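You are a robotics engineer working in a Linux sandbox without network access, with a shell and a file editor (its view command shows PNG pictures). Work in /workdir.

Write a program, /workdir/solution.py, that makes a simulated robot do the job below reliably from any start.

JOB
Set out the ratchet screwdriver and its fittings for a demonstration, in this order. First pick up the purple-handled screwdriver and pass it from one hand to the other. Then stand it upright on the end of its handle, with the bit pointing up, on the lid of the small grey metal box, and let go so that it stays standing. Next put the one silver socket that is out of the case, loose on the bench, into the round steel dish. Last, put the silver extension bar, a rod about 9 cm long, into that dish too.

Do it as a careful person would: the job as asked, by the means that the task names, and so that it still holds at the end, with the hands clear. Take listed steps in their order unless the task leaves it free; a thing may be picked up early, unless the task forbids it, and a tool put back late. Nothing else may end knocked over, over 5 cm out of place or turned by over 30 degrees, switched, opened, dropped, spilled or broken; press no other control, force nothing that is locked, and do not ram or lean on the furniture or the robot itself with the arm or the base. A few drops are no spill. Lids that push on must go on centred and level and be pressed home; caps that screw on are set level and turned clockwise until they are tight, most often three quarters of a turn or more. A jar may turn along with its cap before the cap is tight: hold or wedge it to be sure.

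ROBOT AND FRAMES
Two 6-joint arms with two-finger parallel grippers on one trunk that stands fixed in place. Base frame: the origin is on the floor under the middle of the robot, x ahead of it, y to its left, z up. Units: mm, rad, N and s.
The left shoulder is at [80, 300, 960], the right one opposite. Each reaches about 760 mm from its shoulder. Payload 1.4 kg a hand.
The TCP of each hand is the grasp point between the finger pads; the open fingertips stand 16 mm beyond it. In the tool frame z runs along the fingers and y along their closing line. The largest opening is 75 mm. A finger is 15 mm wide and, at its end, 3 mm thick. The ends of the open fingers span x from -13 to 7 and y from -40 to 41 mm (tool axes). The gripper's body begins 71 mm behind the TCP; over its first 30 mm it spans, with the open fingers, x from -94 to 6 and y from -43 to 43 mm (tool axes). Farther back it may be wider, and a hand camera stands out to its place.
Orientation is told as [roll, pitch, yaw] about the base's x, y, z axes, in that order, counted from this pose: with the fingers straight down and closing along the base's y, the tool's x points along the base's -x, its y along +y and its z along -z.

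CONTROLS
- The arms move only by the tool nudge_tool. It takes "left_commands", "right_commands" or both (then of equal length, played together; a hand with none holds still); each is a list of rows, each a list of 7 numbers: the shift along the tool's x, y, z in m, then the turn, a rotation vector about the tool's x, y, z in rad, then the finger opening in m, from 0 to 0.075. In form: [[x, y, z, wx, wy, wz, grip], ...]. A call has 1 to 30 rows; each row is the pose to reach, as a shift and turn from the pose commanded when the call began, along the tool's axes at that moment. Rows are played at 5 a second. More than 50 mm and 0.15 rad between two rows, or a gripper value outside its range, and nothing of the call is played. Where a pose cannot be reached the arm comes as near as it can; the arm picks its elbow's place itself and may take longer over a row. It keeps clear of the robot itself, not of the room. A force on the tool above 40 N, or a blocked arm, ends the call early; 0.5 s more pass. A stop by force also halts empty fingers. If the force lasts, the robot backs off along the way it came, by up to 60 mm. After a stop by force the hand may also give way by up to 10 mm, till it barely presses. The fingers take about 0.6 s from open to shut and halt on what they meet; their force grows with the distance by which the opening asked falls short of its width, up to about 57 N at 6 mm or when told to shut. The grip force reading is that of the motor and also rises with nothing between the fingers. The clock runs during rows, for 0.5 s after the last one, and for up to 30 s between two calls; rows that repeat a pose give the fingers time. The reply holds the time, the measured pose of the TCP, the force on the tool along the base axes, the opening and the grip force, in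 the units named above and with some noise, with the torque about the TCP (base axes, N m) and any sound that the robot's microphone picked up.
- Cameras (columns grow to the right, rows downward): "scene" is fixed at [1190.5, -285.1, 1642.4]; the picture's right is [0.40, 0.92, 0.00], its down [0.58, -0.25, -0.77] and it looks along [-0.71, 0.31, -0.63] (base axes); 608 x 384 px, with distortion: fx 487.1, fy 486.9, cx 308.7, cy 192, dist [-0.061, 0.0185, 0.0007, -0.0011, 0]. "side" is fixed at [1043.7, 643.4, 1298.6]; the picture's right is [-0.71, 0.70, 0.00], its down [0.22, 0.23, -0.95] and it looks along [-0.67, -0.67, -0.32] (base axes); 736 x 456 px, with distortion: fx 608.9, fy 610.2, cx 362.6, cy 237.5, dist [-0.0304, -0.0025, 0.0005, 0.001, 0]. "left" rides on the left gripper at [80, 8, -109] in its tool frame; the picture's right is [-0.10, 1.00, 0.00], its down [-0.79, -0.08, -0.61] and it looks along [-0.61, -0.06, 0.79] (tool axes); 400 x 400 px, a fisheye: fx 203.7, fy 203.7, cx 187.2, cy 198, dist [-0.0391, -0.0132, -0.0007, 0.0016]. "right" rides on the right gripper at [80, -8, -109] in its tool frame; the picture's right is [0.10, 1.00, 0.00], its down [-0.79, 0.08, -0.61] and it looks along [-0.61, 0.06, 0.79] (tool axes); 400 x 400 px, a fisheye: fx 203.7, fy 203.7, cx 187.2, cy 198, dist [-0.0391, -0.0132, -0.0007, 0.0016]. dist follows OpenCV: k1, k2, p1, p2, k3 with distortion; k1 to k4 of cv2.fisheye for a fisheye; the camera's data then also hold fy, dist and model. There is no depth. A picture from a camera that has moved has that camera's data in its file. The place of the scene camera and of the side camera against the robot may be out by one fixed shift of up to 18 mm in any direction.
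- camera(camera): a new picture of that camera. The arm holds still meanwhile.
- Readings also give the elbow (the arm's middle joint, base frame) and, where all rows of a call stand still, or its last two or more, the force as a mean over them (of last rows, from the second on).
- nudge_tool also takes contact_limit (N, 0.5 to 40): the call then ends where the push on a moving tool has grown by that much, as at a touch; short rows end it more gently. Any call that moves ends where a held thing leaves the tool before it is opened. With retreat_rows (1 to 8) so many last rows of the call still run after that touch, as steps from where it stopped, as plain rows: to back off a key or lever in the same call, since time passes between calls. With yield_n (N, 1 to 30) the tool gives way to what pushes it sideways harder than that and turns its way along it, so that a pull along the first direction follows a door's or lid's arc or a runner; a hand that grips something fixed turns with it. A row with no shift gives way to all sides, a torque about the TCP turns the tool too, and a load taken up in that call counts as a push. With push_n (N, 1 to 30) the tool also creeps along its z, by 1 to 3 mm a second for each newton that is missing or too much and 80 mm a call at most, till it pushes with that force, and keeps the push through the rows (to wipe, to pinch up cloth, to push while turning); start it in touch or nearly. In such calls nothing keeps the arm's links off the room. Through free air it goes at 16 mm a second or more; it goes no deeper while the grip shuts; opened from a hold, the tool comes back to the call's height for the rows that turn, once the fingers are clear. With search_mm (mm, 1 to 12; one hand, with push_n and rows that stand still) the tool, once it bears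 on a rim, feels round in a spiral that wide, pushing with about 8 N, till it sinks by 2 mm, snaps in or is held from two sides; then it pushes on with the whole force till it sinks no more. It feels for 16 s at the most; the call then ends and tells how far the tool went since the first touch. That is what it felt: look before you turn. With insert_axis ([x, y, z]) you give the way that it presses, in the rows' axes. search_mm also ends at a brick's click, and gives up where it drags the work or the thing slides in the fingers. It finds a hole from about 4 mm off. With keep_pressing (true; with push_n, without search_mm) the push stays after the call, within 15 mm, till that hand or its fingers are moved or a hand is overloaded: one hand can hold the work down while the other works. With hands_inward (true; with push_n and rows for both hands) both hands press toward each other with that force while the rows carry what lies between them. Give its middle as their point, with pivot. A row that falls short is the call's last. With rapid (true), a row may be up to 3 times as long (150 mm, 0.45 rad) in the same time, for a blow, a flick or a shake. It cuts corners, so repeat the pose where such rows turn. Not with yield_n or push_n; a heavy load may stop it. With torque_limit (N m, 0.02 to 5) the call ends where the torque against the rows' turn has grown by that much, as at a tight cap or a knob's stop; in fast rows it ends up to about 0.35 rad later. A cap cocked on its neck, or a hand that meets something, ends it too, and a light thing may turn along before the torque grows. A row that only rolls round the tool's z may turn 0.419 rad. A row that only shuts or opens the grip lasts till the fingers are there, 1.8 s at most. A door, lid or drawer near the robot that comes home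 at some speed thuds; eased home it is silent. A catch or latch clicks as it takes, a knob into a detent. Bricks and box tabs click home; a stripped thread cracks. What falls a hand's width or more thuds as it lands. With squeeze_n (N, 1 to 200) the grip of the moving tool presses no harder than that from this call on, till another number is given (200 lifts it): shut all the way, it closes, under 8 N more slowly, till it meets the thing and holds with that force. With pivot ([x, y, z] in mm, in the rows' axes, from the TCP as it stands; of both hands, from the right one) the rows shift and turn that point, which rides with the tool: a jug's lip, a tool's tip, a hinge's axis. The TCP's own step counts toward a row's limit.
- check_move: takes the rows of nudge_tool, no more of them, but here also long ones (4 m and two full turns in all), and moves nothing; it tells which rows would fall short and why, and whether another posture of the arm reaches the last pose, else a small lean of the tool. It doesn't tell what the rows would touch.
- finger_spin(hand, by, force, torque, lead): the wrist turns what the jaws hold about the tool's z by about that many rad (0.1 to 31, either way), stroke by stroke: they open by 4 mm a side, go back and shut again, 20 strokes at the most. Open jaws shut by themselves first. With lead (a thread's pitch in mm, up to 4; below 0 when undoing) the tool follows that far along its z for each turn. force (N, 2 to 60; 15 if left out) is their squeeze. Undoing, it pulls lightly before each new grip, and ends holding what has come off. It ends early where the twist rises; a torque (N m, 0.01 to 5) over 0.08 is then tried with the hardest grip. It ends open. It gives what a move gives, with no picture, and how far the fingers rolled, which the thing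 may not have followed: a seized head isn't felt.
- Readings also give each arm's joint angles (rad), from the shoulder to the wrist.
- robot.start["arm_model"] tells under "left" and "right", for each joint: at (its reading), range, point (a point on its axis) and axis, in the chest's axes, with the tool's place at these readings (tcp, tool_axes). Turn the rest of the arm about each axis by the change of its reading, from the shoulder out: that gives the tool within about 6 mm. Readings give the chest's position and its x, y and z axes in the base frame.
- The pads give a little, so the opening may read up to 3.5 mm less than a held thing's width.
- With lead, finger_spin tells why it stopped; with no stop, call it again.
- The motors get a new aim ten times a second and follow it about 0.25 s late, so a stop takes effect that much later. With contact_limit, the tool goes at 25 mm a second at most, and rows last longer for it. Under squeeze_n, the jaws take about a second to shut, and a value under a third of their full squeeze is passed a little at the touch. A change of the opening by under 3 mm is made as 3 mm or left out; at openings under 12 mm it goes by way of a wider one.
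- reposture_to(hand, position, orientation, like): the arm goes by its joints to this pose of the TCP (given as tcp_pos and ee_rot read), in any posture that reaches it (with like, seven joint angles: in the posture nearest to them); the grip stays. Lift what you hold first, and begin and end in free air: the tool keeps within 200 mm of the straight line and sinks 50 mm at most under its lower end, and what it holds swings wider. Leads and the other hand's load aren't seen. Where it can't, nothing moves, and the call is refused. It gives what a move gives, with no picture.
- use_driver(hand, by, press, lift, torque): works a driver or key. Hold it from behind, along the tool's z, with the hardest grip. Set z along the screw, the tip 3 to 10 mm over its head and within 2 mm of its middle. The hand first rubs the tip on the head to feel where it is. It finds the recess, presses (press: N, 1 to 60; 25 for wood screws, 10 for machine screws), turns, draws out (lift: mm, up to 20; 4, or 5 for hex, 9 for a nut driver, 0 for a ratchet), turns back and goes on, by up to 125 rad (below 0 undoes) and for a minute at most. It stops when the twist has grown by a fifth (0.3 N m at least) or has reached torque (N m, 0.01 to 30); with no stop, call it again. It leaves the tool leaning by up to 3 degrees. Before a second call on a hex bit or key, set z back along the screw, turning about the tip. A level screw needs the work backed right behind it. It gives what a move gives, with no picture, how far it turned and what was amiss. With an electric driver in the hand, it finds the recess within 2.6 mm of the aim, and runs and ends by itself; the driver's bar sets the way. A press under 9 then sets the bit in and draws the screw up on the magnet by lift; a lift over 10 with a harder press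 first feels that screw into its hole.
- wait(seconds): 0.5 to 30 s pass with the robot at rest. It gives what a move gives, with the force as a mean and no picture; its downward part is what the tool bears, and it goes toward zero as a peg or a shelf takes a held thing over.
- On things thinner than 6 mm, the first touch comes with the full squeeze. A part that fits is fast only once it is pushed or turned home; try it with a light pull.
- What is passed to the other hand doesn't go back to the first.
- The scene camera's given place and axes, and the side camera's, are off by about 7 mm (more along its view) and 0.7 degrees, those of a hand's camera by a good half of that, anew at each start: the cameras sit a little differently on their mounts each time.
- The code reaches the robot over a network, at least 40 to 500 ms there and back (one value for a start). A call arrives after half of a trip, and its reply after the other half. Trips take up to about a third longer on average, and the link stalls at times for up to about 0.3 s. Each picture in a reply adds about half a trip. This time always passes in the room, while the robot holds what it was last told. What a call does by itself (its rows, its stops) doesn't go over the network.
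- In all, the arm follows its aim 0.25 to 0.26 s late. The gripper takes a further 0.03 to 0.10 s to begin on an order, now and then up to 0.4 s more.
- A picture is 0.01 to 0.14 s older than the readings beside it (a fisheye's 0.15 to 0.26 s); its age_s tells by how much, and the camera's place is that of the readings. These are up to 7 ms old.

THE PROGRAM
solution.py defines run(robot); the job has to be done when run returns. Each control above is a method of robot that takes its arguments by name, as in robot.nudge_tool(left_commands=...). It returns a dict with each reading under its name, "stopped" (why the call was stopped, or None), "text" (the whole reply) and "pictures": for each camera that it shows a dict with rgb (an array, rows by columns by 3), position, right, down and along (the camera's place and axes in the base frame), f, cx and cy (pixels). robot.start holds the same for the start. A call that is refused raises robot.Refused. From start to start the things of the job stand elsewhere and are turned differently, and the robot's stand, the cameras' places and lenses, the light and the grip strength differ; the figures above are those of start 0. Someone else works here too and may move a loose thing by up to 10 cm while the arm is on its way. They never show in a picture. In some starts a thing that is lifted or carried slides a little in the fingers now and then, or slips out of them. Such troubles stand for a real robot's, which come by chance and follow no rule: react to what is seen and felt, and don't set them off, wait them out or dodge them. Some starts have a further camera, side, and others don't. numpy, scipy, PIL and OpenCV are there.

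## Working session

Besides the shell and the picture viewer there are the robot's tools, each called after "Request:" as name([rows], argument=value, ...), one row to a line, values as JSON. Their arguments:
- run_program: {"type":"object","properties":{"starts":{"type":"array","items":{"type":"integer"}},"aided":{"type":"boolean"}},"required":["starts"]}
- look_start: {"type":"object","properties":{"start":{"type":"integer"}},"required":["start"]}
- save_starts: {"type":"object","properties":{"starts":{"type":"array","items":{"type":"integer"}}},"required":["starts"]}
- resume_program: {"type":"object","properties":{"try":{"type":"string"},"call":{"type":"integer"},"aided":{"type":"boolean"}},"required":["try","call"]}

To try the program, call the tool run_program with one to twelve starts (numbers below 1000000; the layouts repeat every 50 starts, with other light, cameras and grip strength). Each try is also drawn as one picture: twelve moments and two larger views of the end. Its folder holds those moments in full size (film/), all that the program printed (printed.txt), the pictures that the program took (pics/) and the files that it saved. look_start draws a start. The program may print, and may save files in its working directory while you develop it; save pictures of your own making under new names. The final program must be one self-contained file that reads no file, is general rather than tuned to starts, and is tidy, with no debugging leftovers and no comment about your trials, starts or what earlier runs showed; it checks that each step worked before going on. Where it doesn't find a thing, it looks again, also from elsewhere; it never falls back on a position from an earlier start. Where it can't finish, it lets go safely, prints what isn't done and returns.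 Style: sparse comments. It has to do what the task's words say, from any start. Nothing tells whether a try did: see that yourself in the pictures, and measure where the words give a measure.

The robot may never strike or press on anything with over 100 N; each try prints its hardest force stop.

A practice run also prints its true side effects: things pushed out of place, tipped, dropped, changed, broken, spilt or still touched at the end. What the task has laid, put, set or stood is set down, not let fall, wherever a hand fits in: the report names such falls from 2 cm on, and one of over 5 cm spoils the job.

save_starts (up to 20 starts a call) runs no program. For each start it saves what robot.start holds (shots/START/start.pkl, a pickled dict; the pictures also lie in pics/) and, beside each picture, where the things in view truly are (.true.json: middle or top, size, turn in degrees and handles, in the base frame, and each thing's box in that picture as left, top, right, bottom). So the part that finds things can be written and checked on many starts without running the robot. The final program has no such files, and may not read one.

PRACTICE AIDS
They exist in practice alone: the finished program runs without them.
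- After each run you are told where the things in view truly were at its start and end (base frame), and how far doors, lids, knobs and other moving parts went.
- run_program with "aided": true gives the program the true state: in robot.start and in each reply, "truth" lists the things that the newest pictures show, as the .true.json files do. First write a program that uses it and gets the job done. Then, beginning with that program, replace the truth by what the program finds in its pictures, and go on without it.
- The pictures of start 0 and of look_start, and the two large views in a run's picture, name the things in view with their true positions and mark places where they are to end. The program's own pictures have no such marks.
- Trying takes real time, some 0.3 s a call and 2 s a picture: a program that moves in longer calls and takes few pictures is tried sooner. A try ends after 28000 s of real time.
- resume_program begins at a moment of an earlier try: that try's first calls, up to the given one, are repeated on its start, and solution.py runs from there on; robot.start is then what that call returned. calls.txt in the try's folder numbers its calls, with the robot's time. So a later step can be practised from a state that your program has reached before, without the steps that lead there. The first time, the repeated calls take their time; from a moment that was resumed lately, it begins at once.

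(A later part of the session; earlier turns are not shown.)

```bash
cd /workdir; ls; ls src dev; wc -l src/*; cat src/00_head.py src/10_arm.py
```

```text
dev
pics
runs
shots
solution.py
src
start0
dev:
camu.py
e1.py
e2.py
e3.py
e4.py
errs.py
errs2.py
exp_common.py
fing.py
fing2.py
kin0.py
lib.py
logs.py
mont.py
reach.py
shape.py
t_cand.py
t_gal.py
t_plan.py
t_seq.py
t_static.py

src:
00_head.py
10_arm.py
20_shapes.py
30_view.py
40_world.py
50_plan.py
   84 src/00_head.py
   67 src/10_arm.py
  123 src/20_shapes.py
  208 src/30_view.py
  169 src/40_world.py
  315 src/50_plan.py
  966 total
"""Pass the screwdriver between the hands, stand it on the box, and put the socket and the bar in the dish."""
import copy

import cv2
import numpy as np
from scipy.spatial.distance import cdist
from scipy.spatial.transform import Rotation

X, Y, Z = np.eye(3)
inv = np.linalg.inv
BENCH, LID, DISH_FLOOR, DISH_RIM = 900.0, 943.0, 913.0, 942.0
HANDS = ('left', 'right')
OTHER, SIDE = dict(left='right', right='left'), dict(left=1, right=-1)


class Trouble(Exception):
    pass


# ---------------------------------------------------------------- geometry

def turn(vector):
    vector = np.asarray(vector, float)
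    return Rotation.from_rotvec(vector.reshape(-1, 3)).as_matrix().reshape(vector.shape + (3,))


def about(axis, angle):
    return turn(np.asarray(angle, float)[..., None] * axis)


def pose(place, axes=np.eye(3)):
    place = np.asarray(place, float)
    T = np.zeros(np.broadcast_shapes(place.shape[:-1], axes.shape[:-2]) + (4, 4))
    T[..., :3, :3], T[..., :3, 3], T[..., 3, 3] = axes, place, 1
    return T


def apply(T, points):
    return points @ np.swapaxes(T[..., :3, :3], -1, -2) + T[..., None, :3, 3]


def shifted(T, step):
    return pose(T[..., :3, 3] + step, T[..., :3, :3])


def twisted(T, twist):
    return pose(T[..., :3, 3] + twist[..., :3], turn(twist[..., 3:]) @ T[..., :3, :3])


def twist_to(A, B):
    return np.r_[B[:3, 3] - A[:3, 3], Rotation.from_matrix(B[:3, :3] @ A[:3, :3].T).as_rotvec()]


def unit(v):
    return v / np.maximum(np.linalg.norm(v, axis=-1, keepdims=True), 1e-9)


def skew(v):
    return np.cross(np.eye(3), v)


def aligning(a, b):
    axis = np.cross(a, b)
    return turn(unit(axis) * np.arctan2(np.linalg.norm(axis), a @ b))


def squared(axis, toward):
    """Axes with z along axis and x as near to toward as can be."""
    y = unit(np.cross(axis, toward))
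    return np.stack([np.cross(y, axis), y, axis], -1)


def grid(*ranges):
    return [g.ravel().astype(float) for g in np.meshgrid(*ranges, indexing='ij')]


def lying(x, y, z, yaw, slope=0.0):
    """Pose of a round thing whose own z runs along the bench."""
    return pose(np.stack(np.broadcast_arrays(x, y, z), -1), about(Z, yaw) @ about(Y, np.pi / 2 - slope))


def doubt(shift, degrees):
    return np.diag(np.r_[shift * np.ones(3), np.radians(degrees) * np.ones(3)] ** 2)

# ---------------------------------------------------------------- arms

BASES = dict(left=np.array([60, 300, 960.0]), right=np.array([60, -300, 960.0]))
UPPER, FORE, WRIST, STRAIGHT = 264.0, 252.3, 73.8, 0.24
TCP = np.array([44, 0, 166.5])
LOWEST = np.array([-2.0, -1.2, STRAIGHT + 0.25, -1.48, -1.46, -1.98])
HIGHEST = np.array([2.0, 1.9, 2.6, 1.48, 1.46, 1.98])
WIDE = 75.0


def links(hand, q):
    """Frames of the upper arm, the forearm, the wrist and the tool."""
    yaw, shoulder, elbow, pitch, swing, roll = np.moveaxis(q, -1, 0)
    base = about(Z, yaw)
    upper = pose(BASES[hand] + 20 * base[..., 0], base @ about(Y, shoulder))
    fore = upper @ pose(UPPER * Z, about(Y, elbow - STRAIGHT))
    wrist = fore @ pose(FORE * Z, about(Y, pitch + STRAIGHT))
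    return upper, fore, wrist, wrist @ pose(WRIST * Z, about(X, swing) @ about(Z, roll)) @ pose(TCP)


def forward(hand, q):
    return links(hand, q)[3]


def inverse(hand, T):
    """Joint angles for a tool pose; beyond reach the elbow comes out past straight."""
    x, y, z = np.moveaxis(T[..., :3, 3] - T[..., :3, :3] @ TCP - BASES[hand], -1, 0)
    yaw = np.arctan2(y, x)
    M = about(Z, -yaw) @ T[..., :3, :3]
    dip = np.arctan2(M[..., 0, 2], M[..., 2, 2]) % (2 * np.pi)
    out, up = np.hypot(x, y) - 20 - WRIST * np.sin(dip), z - WRIST * np.cos(dip)
    cos = (out ** 2 + up ** 2 - UPPER ** 2 - FORE ** 2) / (2 * UPPER * FORE)
    bend = np.arccos(np.clip(cos, -1, 1)) - np.maximum(cos - 1, 0)
    shoulder = np.arctan2(out, up) - np.arctan2(FORE * np.sin(bend), UPPER + FORE * np.cos(bend))
    return np.stack([yaw, shoulder, bend + STRAIGHT, dip - shoulder - bend - STRAIGHT,
                     -np.arcsin(np.clip(M[..., 1, 2], -1, 1)), np.arctan2(M[..., 1, 0], M[..., 1, 1])], -1)


def facing(place, yaw, pitch, roll=0.0):
    """Tool pose with the fingers raised by pitch from straight down, toward the bearing yaw."""
    return pose(place, about(Z, yaw) @ about(Y, np.pi - np.asarray(pitch)) @ about(Z, roll))


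def finger_balls(side, opening):
    z = np.array([14.5, 10, 5, -1, -8, -16, -25, -35, -46, -58])
    r = np.interp(-z, [-15, 11, 26, 58], [1.5, 3.5, 6.5, 12])
    back = np.interp(-z, [-16, -9, 24, 40, 58], [-7, -13, -35, -48, -92])
    return np.vstack([np.c_[7 - r + share * (back - 7 + 2 * r), side * (opening / 2 + r), z, r] for share in (0, 0.5, 1)])


def arm_parts(opening):
    """The arm as convex groups of balls (x, y, z, radius), each with the link that carries it."""
    parts = [(3, finger_balls(-1, opening)), (3, finger_balls(1, opening)),
             (3, [(x, y, -76, 14) for x in (-8, -44, -82) for y in (-30, 0, 30)]),
             (3, [(-44, 0, z, 31) for z in (-105, -135, -165)] + [(-80, 0, -100, 16)]),
             (3, [(x, 0, -120, 8) for x in (0, 25, 55)] + [(87, y, -116, 16) for y in (-8, 8)]),
             (2, [(0, 0, 0, 40), (0, 0, 37, 40), (-60, 0, WRIST, 46)]),
             (1, [(-55 * (1 - t), 0, FORE * t, 38) for t in np.linspace(0.2, 0.9, 6)]),
             (0, [(0, 0, UPPER * t, 38) for t in np.linspace(0.1, 0.85, 5)] + [(0, 0, UPPER, 48)])]
    return [(link, np.array(balls, float)) for link, balls in parts]


def arm_balls(hand, q, opening):
    frames = links(hand, q)
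    return [(apply(frames[link], balls[:, :3]), balls[:, 3]) for link, balls in arm_parts(opening)]
```

```bash
cd /workdir; cat src/20_shapes.py src/30_view.py
```

```text
# ---------------------------------------------------------------- shapes

BOX = np.array([60, 40, (LID - BENCH) / 2])
# Round things as cylinders along their own z: from, to, radius.
SECTIONS = dict(driver=[(0, 8, 13), (8, 121.5, 17), (121.5, 220, 5)], socket=[(-12.5, 12.5, 9)],
                bar=[(-44.5, 0, 6), (0, 44.5, 4.6)], dish=[(0, DISH_RIM - BENCH, 76)])
HANDLE = [(9, 14.8), (15, 15.7), (25, 16.4), (38, 16.7), (55, 16.2), (70, 14.7), (85, 13.6), (95, 14.4), (103, 16.5)]
FINGER = np.array([(7.7, 22.9, -53.4), (7.4, 18.6, -40.4), (7.2, 12.9, -26.4), (6.9, 7, -11.4), (6.6, 4.9, 1.6),
                   (6.4, 2.7, 15), (6.3, 0.6, 16.5), (3.6, 0, 16.6), (-4.9, 0, 16.2), (-11.4, 0, 9.2),
                   (-19.7, 0, -0.9), (-26.1, 0, -11.1), (-34.2, 0, -24.2), (-44.7, 0, -39.4)])


def skin(name):
    """Points on a thing's surface, in convex groups."""
    if name == 'box':
        return [np.stack(grid((-1, 1), (-1, 1), (0, 2)), 1) * BOX]
    groups = []
    for low, high, radius in SECTIONS[name]:
        angle, height = grid(np.arange(8) * np.pi / 4, np.linspace(low, high, 2 + int((high - low) / 30)))
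        groups.append(np.c_[radius * np.cos(angle), radius * np.sin(angle), height])
    return groups


def distance(name, T, points):
    x, y, z = np.moveaxis((points - T[:3, 3]) @ T[:3, :3], -1, 0)

    def outside(*excess):
        return np.sqrt(sum(np.maximum(e, 0) ** 2 for e in excess)) + np.minimum(np.max(excess, 0), 0)

    if name == 'box':
        return outside(np.abs(x) - BOX[0], np.abs(y) - BOX[1], z - 2 * BOX[2])
    rho = np.hypot(x, y)
    if name == 'dish':
        floor, rim = DISH_FLOOR - BENCH, DISH_RIM - BENCH - 1
        up = np.clip(z, 0, rim)
        return np.minimum(np.hypot(rho - np.interp(up, [floor, rim], [66, 74]), z - up) - 2, outside(rho - 66, z - floor))
    return np.min([outside(rho - r, np.maximum(low - z, z - high)) for low, high, r in SECTIONS[name]], 0)


# An outline is rows of: point, tangent, direction into the thing, colour expected there.
ANY, METAL, PURPLE, DARK = range(4)


def edge_rows(points, tangent, inward, colour):
    return np.hstack(np.broadcast_arrays(points, tangent, inward) + (np.full((len(points), 1), colour),))


def flanks(eye, profile, colour, step):
    """Both sides of the silhouette of a turned part, given as (height, radius) pairs."""
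    heights, radii = np.array(profile, float).T
    s = np.arange(heights[0], heights[-1] + 0.01, step)
    r = np.interp(s, heights, radii)
    slope = np.gradient(r, s)
    cos = (r + slope * (eye[2] - s)) / np.hypot(*eye[:2])
    s, r, slope, cos = (v[np.abs(cos) < 0.9] for v in (s, r, slope, cos))
    rows = []
    for side in (-1, 1):
        angle = np.arctan2(eye[1], eye[0]) + side * np.arccos(cos)
        out = np.c_[np.cos(angle), np.sin(angle), 0 * s]
        rows.append(edge_rows(out * r[:, None] + s[:, None] * Z, out * slope[:, None] + Z, -out, colour))
    return np.vstack(rows)


def ring(eye, height, radius, colour, count, arc=np.pi, far=False, inward=None):
    angle = np.arctan2(eye[1], eye[0]) + np.pi * far + arc * np.linspace(-1, 1, count, endpoint=arc < np.pi)
    out = np.c_[np.cos(angle), np.sin(angle), 0 * angle]
    return edge_rows(out * radius + height * Z, np.cross(Z, out), -out if inward is None else inward, colour)


def rod_end(eye, height, radius, count):
    side = np.sign(height)
    return ring(eye, height, radius, METAL, count, 1.1, side * (eye[2] - height) > 0, -side * Z)


def driver_outline(eye):
    return np.vstack([
        flanks(eye, HANDLE, PURPLE, 3), flanks(eye, [(111, 17), (119, 17)], ANY, 4),
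        flanks(eye, [(130, 3.7), (178, 3.7)], ANY, 4), flanks(eye, [(184, 5), (205, 5)], ANY, 3),
        ring(eye, 7.5, 14.5, PURPLE, 13, 1.0, inward=Z), ring(eye, 107.3, 16.8, PURPLE, 13, 1.0, inward=-Z)])


def socket_outline(eye):
    rows = [flanks(eye, [(-10, 8.8), (10, 8.8)], METAL, 2), rod_end(eye, -11.8, 8.8, 11), rod_end(eye, 11.8, 8.8, 11)]
    if abs(unit(eye)[2]) > 0.35:
        rows.append(ring(eye, 12.5 * np.sign(eye[2]), 6.9, ANY, 14))
    return np.vstack(rows)


def bar_outline(eye):
    return np.vstack([flanks(eye, [(-40, 5.6), (-4, 5.6)], METAL, 3), flanks(eye, [(3, 4.2), (39, 4.0)], METAL, 3),
                      rod_end(eye, -42.6, 5.6, 8), rod_end(eye, 42.6, 4.0, 8)])


def dish_outline(eye):
    return np.vstack([ring(eye, 41.8, 74.3, METAL, 64), ring(eye, 14.5, 62.3, ANY, 14, 0.9, True)])


def box_outline(eye):
    middle, rows = BOX[2] * Z, []
    for along, u, v in ((0, 1, 2), (1, 0, 2), (2, 0, 1)):
        for su, sv in ((-1, -1), (-1, 1), (1, -1), (1, 1)):
            faces = sum(s * (eye - middle)[k] > BOX[k] for k, s in ((u, su), (v, sv)))
            if faces == 1 or (faces == 2 and along < 2):
                out = su * np.eye(3)[u] + sv * np.eye(3)[v]
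                run = np.arange(7 - BOX[along], BOX[along] - 6, 5)[:, None] * np.eye(3)[along]
                corner = middle + out * (BOX - (0.6 if along == 2 else 0))
                rows.append(edge_rows(corner + run, np.eye(3)[along], -out, METAL if faces == 1 else ANY))
    return np.vstack(rows)


def fingers_outline(eye):
    rows = []
    for side in (-1, 1):
        corners = (FINGER + WIDE / 2 * Y) * [1, side, 1]
        for a, b in zip(corners, corners[1:]):
            points = a + np.array([[1], [3], [5]]) / 6 * (b - a)
            rows.append(edge_rows(points, unit(b - a), [0, side * 42, -15] - (a + b) / 2, DARK))
    return np.vstack(rows)


OUTLINES = dict(driver=driver_outline, socket=socket_outline, bar=bar_outline, dish=dish_outline, box=box_outline)



# ---------------------------------------------------------------- pictures

AREA = np.array([[280, -700], [920, 500]])
# Seen from above: height, half length, half width, corner radius, gap to the plain bench around it.
MARKS = dict(box=(LID, 60, 40, 4, 4), dish=(DISH_RIM, 75, 75, 75, 4), socket=(BENCH + 20, 9, 9, 9, 9),
             bar=(BENCH + 6, 44, 5, 2, 7), driver=(BENCH + 16, 50, 14, 6, 10))


def resting(name, x, y, yaw):
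    """The ways in which a thing seen at this spot can rest on the bench."""
    if name == 'driver':
        return [lying(x - 57 * np.cos(yaw), y - 57 * np.sin(yaw), BENCH + 14.5, yaw, 0.03)]
    if name == 'bar':
        return [lying(x, y, BENCH + 5.8, a, -0.03) for a in (yaw, yaw + np.pi)]
    if name == 'socket':
        return [pose([x, y, BENCH + 12.5])] + [lying(x, y, BENCH + 9, a) for a in np.arange(4) * np.pi / 4]
    return [pose([x, y, BENCH], about(Z, yaw))]


def sample(image, uv):
    flat = uv.reshape(-1, uv.shape[-2], 2).astype(np.float32)
    values = cv2.remap(image, flat, None, cv2.INTER_LINEAR, borderMode=cv2.BORDER_REPLICATE)
    return values.reshape(uv.shape[:-1] + image.shape[2:])


class View:
    def __init__(self, name, picture):
        self.name, self.lens = name, picture
        axes = np.array([picture['right'], picture['down'], picture['along']]).T
        self.stated = pose(picture['position'], Rotation.from_matrix(axes).as_matrix())
        self.camera = self.stated
        self.rgb = cv2.GaussianBlur(picture['rgb'].astype(np.float32), (0, 0), 0.6)
        r, g, b = np.log(self.rgb + 8).transpose(2, 0, 1)
        v, u = np.indices(g.shape)
        self.field = (np.hypot(u - picture['cx'], v - picture['cy']) < 207) | (picture['model'] != 'fisheye')
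        self.cover([])
        warm = r - b
        wood = (warm > 0.25) & (r > g) & (g > b) & (g > np.log(60)) & (self.rgb[..., 0] < 250)
        self.usable = wood.mean() > 0.04 or name in HANDS
        tan, tint, light = (np.median(c[wood]) if wood.any() else 0.0 for c in (warm, g - (r + b) / 2, g))
        metal = np.clip((tan - warm - 0.04) / 0.3, 0, 1)
        purple = np.clip((np.minimum(r, b + 0.1) - g + tint - 0.1) / 0.25, 0, 1)
        self.colours = np.dstack([0 * metal, metal * (1 - purple), purple, light - g]).astype(np.float32)

    @property
    def eye(self):
        return self.camera[:3, 3]

    def project(self, points):
        x, y, z = np.moveaxis((points - self.eye) @ self.camera[:3, :3], -1, 0)
        k = self.lens['dist']
        if self.lens['model'] == 'fisheye':
            r = np.maximum(np.hypot(x, y), 1e-9)
            t = np.minimum(np.arctan2(r, z), 1.5)
            scale = t * np.polyval([k[3], k[2], k[1], k[0], 1], t * t) / r
            u, v = x * scale, y * scale
        else:
            x, y = (np.clip(c / np.maximum(z, 1), -1.5, 1.5) for c in (x, y))
            r2 = x * x + y * y
            scale = np.polyval([k[4], k[1], k[0], 1], r2)
            u = x * scale + 2 * k[2] * x * y + k[3] * (r2 + 2 * x * x)
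            v = y * scale + 2 * k[3] * x * y + k[2] * (r2 + 2 * y * y)
        return np.stack([self.lens['cx'] + self.lens['f'] * u, self.lens['cy'] + self.lens['fy'] * v], -1)

    def cover(self, groups):
        """Leave out of account what lies behind these convex groups of balls."""
        self.free = self.field.astype(np.float32)
        angle = np.arange(8) * np.pi / 4
        for centres, radii in groups:
            ahead = unit(centres - self.eye) @ self.camera[:3, 2] > 0.25
            rims = np.c_[np.cos(angle), np.sin(angle)] @ self.camera[:3, :2].T * radii[ahead, None, None]
            if ahead.any():
                uv = self.project(centres[ahead, None] + rims).reshape(-1, 2)
                cv2.fillConvexPoly(self.free, cv2.convexHull(np.rint(uv).astype(np.int32)), 0)

    def shows(self, uv):
        inside = np.all((uv > 2) & (uv < np.array(self.free.shape[::-1]) - 3), -1)
        return inside & (sample(self.free, uv) > 0.9)

    def hues(self, x, y, z):
        """How metal, purple and dark these places are, and whether they are seen."""
        uv = self.project(np.stack(np.broadcast_arrays(x, y, z), -1))
        seen = self.shows(uv).astype(np.float32)
        return *np.moveaxis(sample(self.colours, uv)[..., METAL:], -1, 0) * seen, seen

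    def brink(self):
        """Where the bench's near edge runs."""
        x, y = np.meshgrid(np.arange(AREA[0, 0], 390, 3.0), np.arange(*AREA[:, 1], 8.0), indexing='ij')
        metal, purple, dark, seen = self.hues(x, y, BENCH)
        plain = (seen * (metal + purple < 0.3) * (dark < 0.6)).sum(1)
        return x[(seen.sum(1) > 10) & (plain < 0.4 * seen.sum(1)), 0].max(initial=AREA[0, 0])

    def shaft(self, x, y):
        """How plainly a shaft leads away from a handle at this spot, and its bearing."""
        yaw, run = np.arange(120)[:, None] * np.pi / 60, np.arange(85, 155, 7)
        left, middle, right = (self.hues(x + run * np.cos(yaw) - side * np.sin(yaw),
                                         y + run * np.sin(yaw) + side * np.cos(yaw), BENCH + 19) for side in (-25, 0, 25))
        line = (middle[0] - np.maximum(*(metal + purple + 1 - seen for metal, purple, _, seen in (left, right)))).mean(1)
        return line.max(), yaw[line.argmax(), 0]

    def scan(self, name, area):
        """Likely resting poses of a thing, from its colour against the plain bench around it."""
        height, length, width, corner, gap = MARKS[name]
        cell = 4 if length > 55 else 2
        x, y = np.meshgrid(*(np.arange(low, high, cell, float) for low, high in area.T), indexing='ij')
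        metal, purple, dark, seen = self.hues(x, y, height)
        brink = self.brink()
        seen *= x + (x - self.eye[0]) * (height - BENCH) / max(self.eye[2] - height, 1) > brink + 4
        span = int((np.hypot(length, width) + gap + 14) / cell)
        u, v = np.mgrid[-span:span + 1, -span:span + 1] * cell

        def mean(value, zone):
            return cv2.filter2D(value, -1, zone / zone.sum(), borderType=cv2.BORDER_CONSTANT)

        yaws, scores = np.arange(18 if length != width else 1) * np.pi / 18, []
        for yaw in yaws:
            a, b = np.abs(u * np.cos(yaw) + v * np.sin(yaw)), np.abs(v * np.cos(yaw) - u * np.sin(yaw))
            out = np.hypot(np.maximum(a - length + corner, 0), np.maximum(b - width + corner, 0)) - corner
            around = (out > gap) & (out < gap + 14)
            share = mean(seen, around) + 0.01
            clutter = (mean((metal + purple) * seen, around) + 0.03) / share
            own = purple if name == 'driver' else metal * (seen if length < 45 else 1)
            scores.append(mean(own, out < 0) - clutter * (1 if length > 45 else 2))
        best, turned = np.max(scores, 0), yaws[np.argmax(scores, 0)]
        if name == 'socket':
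            best = np.minimum(best, 3 * (cv2.dilate(dark, np.uint8(out < 0)) - mean(dark * seen, around) / share))
        reach = np.hypot(x - BASES['left'][0], np.abs(y) - BASES['left'][1])
        best[(x < brink + 5) | (reach > 740 + 100 * (name == 'dish'))] = 0
        found = []
        for _ in range(4):
            at = np.unravel_index(best.argmax(), best.shape)
            mark, yaw = best[at], turned[at]
            if name == 'driver':
                line, yaw = self.shaft(x[at], y[at])
                mark = min(mark, line)
            if mark > 0.2:
                found += [(mark, T) for T in resting(name, x[at], y[at], yaw)]
            best[np.hypot(x - x[at], y - y[at]) < length + 10] = 0
        return found

    def edges(self, uv, normal, colour, reach):
        """Place and weight of the edges that cross each normal, which points out of the thing."""
        steps = np.arange(-reach - 2.5, reach + 2.6, 0.5)
        line = uv[:, None] + steps[:, None] * normal[:, None]
        side = normal[:, None, ::-1] * [1, -1]
        rgb = sum(sample(self.rgb, line + k * side) for k in (-1, 0, 1)) / 3
        change = rgb[:, 2:] - rgb[:, :-2]
        mean = change.mean(-1)
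        size = np.sqrt(mean ** 2 + 3 * ((change - mean[..., None]) ** 2).sum(-1))
        before, here, after = size[:, 3:-5], size[:, 4:-4], size[:, 5:-3]
        peak = (here > before) & (here >= after)
        place = steps[5:-5] + 0.25 * (before - after) / np.minimum(before - 2 * here + after, -1e-6) * peak
        contrast = (here / (0.03 * rgb[:, 5:-5].mean(-1) + 1.5)) ** 2
        hue = sample(self.colours, line)[np.arange(len(uv)), :, colour]
        step = hue[:, 1:-9] - hue[:, 9:-1]
        faint, strong = np.clip(0.5 + 1.5 * step, 0.15, 1), np.clip(0.1 + 2 * step, 0.05, 1)
        match = np.choose(colour[:, None], [0.7, faint, strong, strong])
        return place, peak * match * contrast / (1 + contrast)

    def trace(self, outline, T):
        """Visible outline points with their normals, and how far a twist of T moves them along those."""
        rows = outline(apply(inv(T), self.eye[None])[0])
        points, tangent, inward = apply(T, rows[:, :3]), rows[:, 3:6] @ T[:3, :3].T, rows[:, 6:9] @ T[:3, :3].T
        uv = self.project(points)
        normal = unit(self.project(points + 0.1 * tangent) - uv)[:, ::-1] * [1, -1]
        normal *= np.where(((self.project(points + 0.1 * inward) - uv) * normal).sum(1) > 0, -1, 1)[:, None]
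        slide = np.stack([((self.project(points + 0.1 * axis) - uv) * normal).sum(1) * 10 for axis in np.eye(3)], 1)
        seen = self.shows(uv)
        jacobian = np.hstack([slide, np.cross(points - T[:3, 3], slide)])
        return uv[seen], normal[seen], rows[seen, 9].astype(int), jacobian[seen], seen.mean()

    def fit(self, outline, prior, spread, start, limit):
        """Fit an outline to the picture's edges: its pose, the information gained, the share that matches."""
        rng = np.random.default_rng(0)
        firmness, T = inv(spread), start
        jacobian = self.trace(outline, T)[3]
        first = np.clip(2.5 * np.sqrt((jacobian @ spread * jacobian).sum(1).max(initial=0)), 4, limit)
        for reach in [r for r in np.rint(first / [1, 2, 4, 8]) if r > 2] + [2]:
            uv, normal, colour, jacobian, share = self.trace(outline, T)
            if share < 0.35:
                return T, np.zeros((6, 6)), 0.0
            place, weight = self.edges(uv, normal, colour, reach)
            away, gain, twist = twist_to(prior, T), 25 / len(uv), np.zeros(6)
            if reach > 2:
                offsets = np.arange(-reach - 1, reach + 1.1, 0.5)
                table = (weight[:, None] * np.exp(-(place[:, None] - offsets[:, None]) ** 2 / 1.5)).max(-1)
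                table[:, [0, -1]] = 0
                scatter = inv(firmness + jacobian.T @ jacobian / len(uv) * 12 / reach ** 2)
                for count in (2000, 600, 400, 300, 300):
                    tries = twist + rng.standard_normal((count, 6)) @ np.linalg.cholesky(scatter).T
                    cell = np.clip(np.rint((tries @ jacobian.T - offsets[0]) * 2), 0, len(offsets) - 1).astype(int)
                    score = 3 * gain * table[np.arange(len(uv)), cell].sum(1)
                    score -= 0.5 * ((tries + away) @ firmness * (tries + away)).sum(1)
                    best = tries[np.argsort(-score)[:20]]
                    twist, scatter = best[0], 0.8 * np.cov(best.T) + 0.15 * scatter
            for width in (1.0, 0.8, 0.7, 0.7):
                moved = jacobian @ twist
                near = weight * np.exp(-0.5 * ((place - moved[:, None]) / width) ** 2)
                chosen = np.arange(len(uv)), near.argmax(1)
                weighted = jacobian * (near[chosen] * gain / 0.4 ** 2)[:, None]
                information = weighted.T @ jacobian
                twist = np.linalg.solve(information + firmness, weighted.T @ place[chosen] - firmness @ away)
            T = twisted(T, twist)
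        return T, information, float(near[chosen].mean())
```

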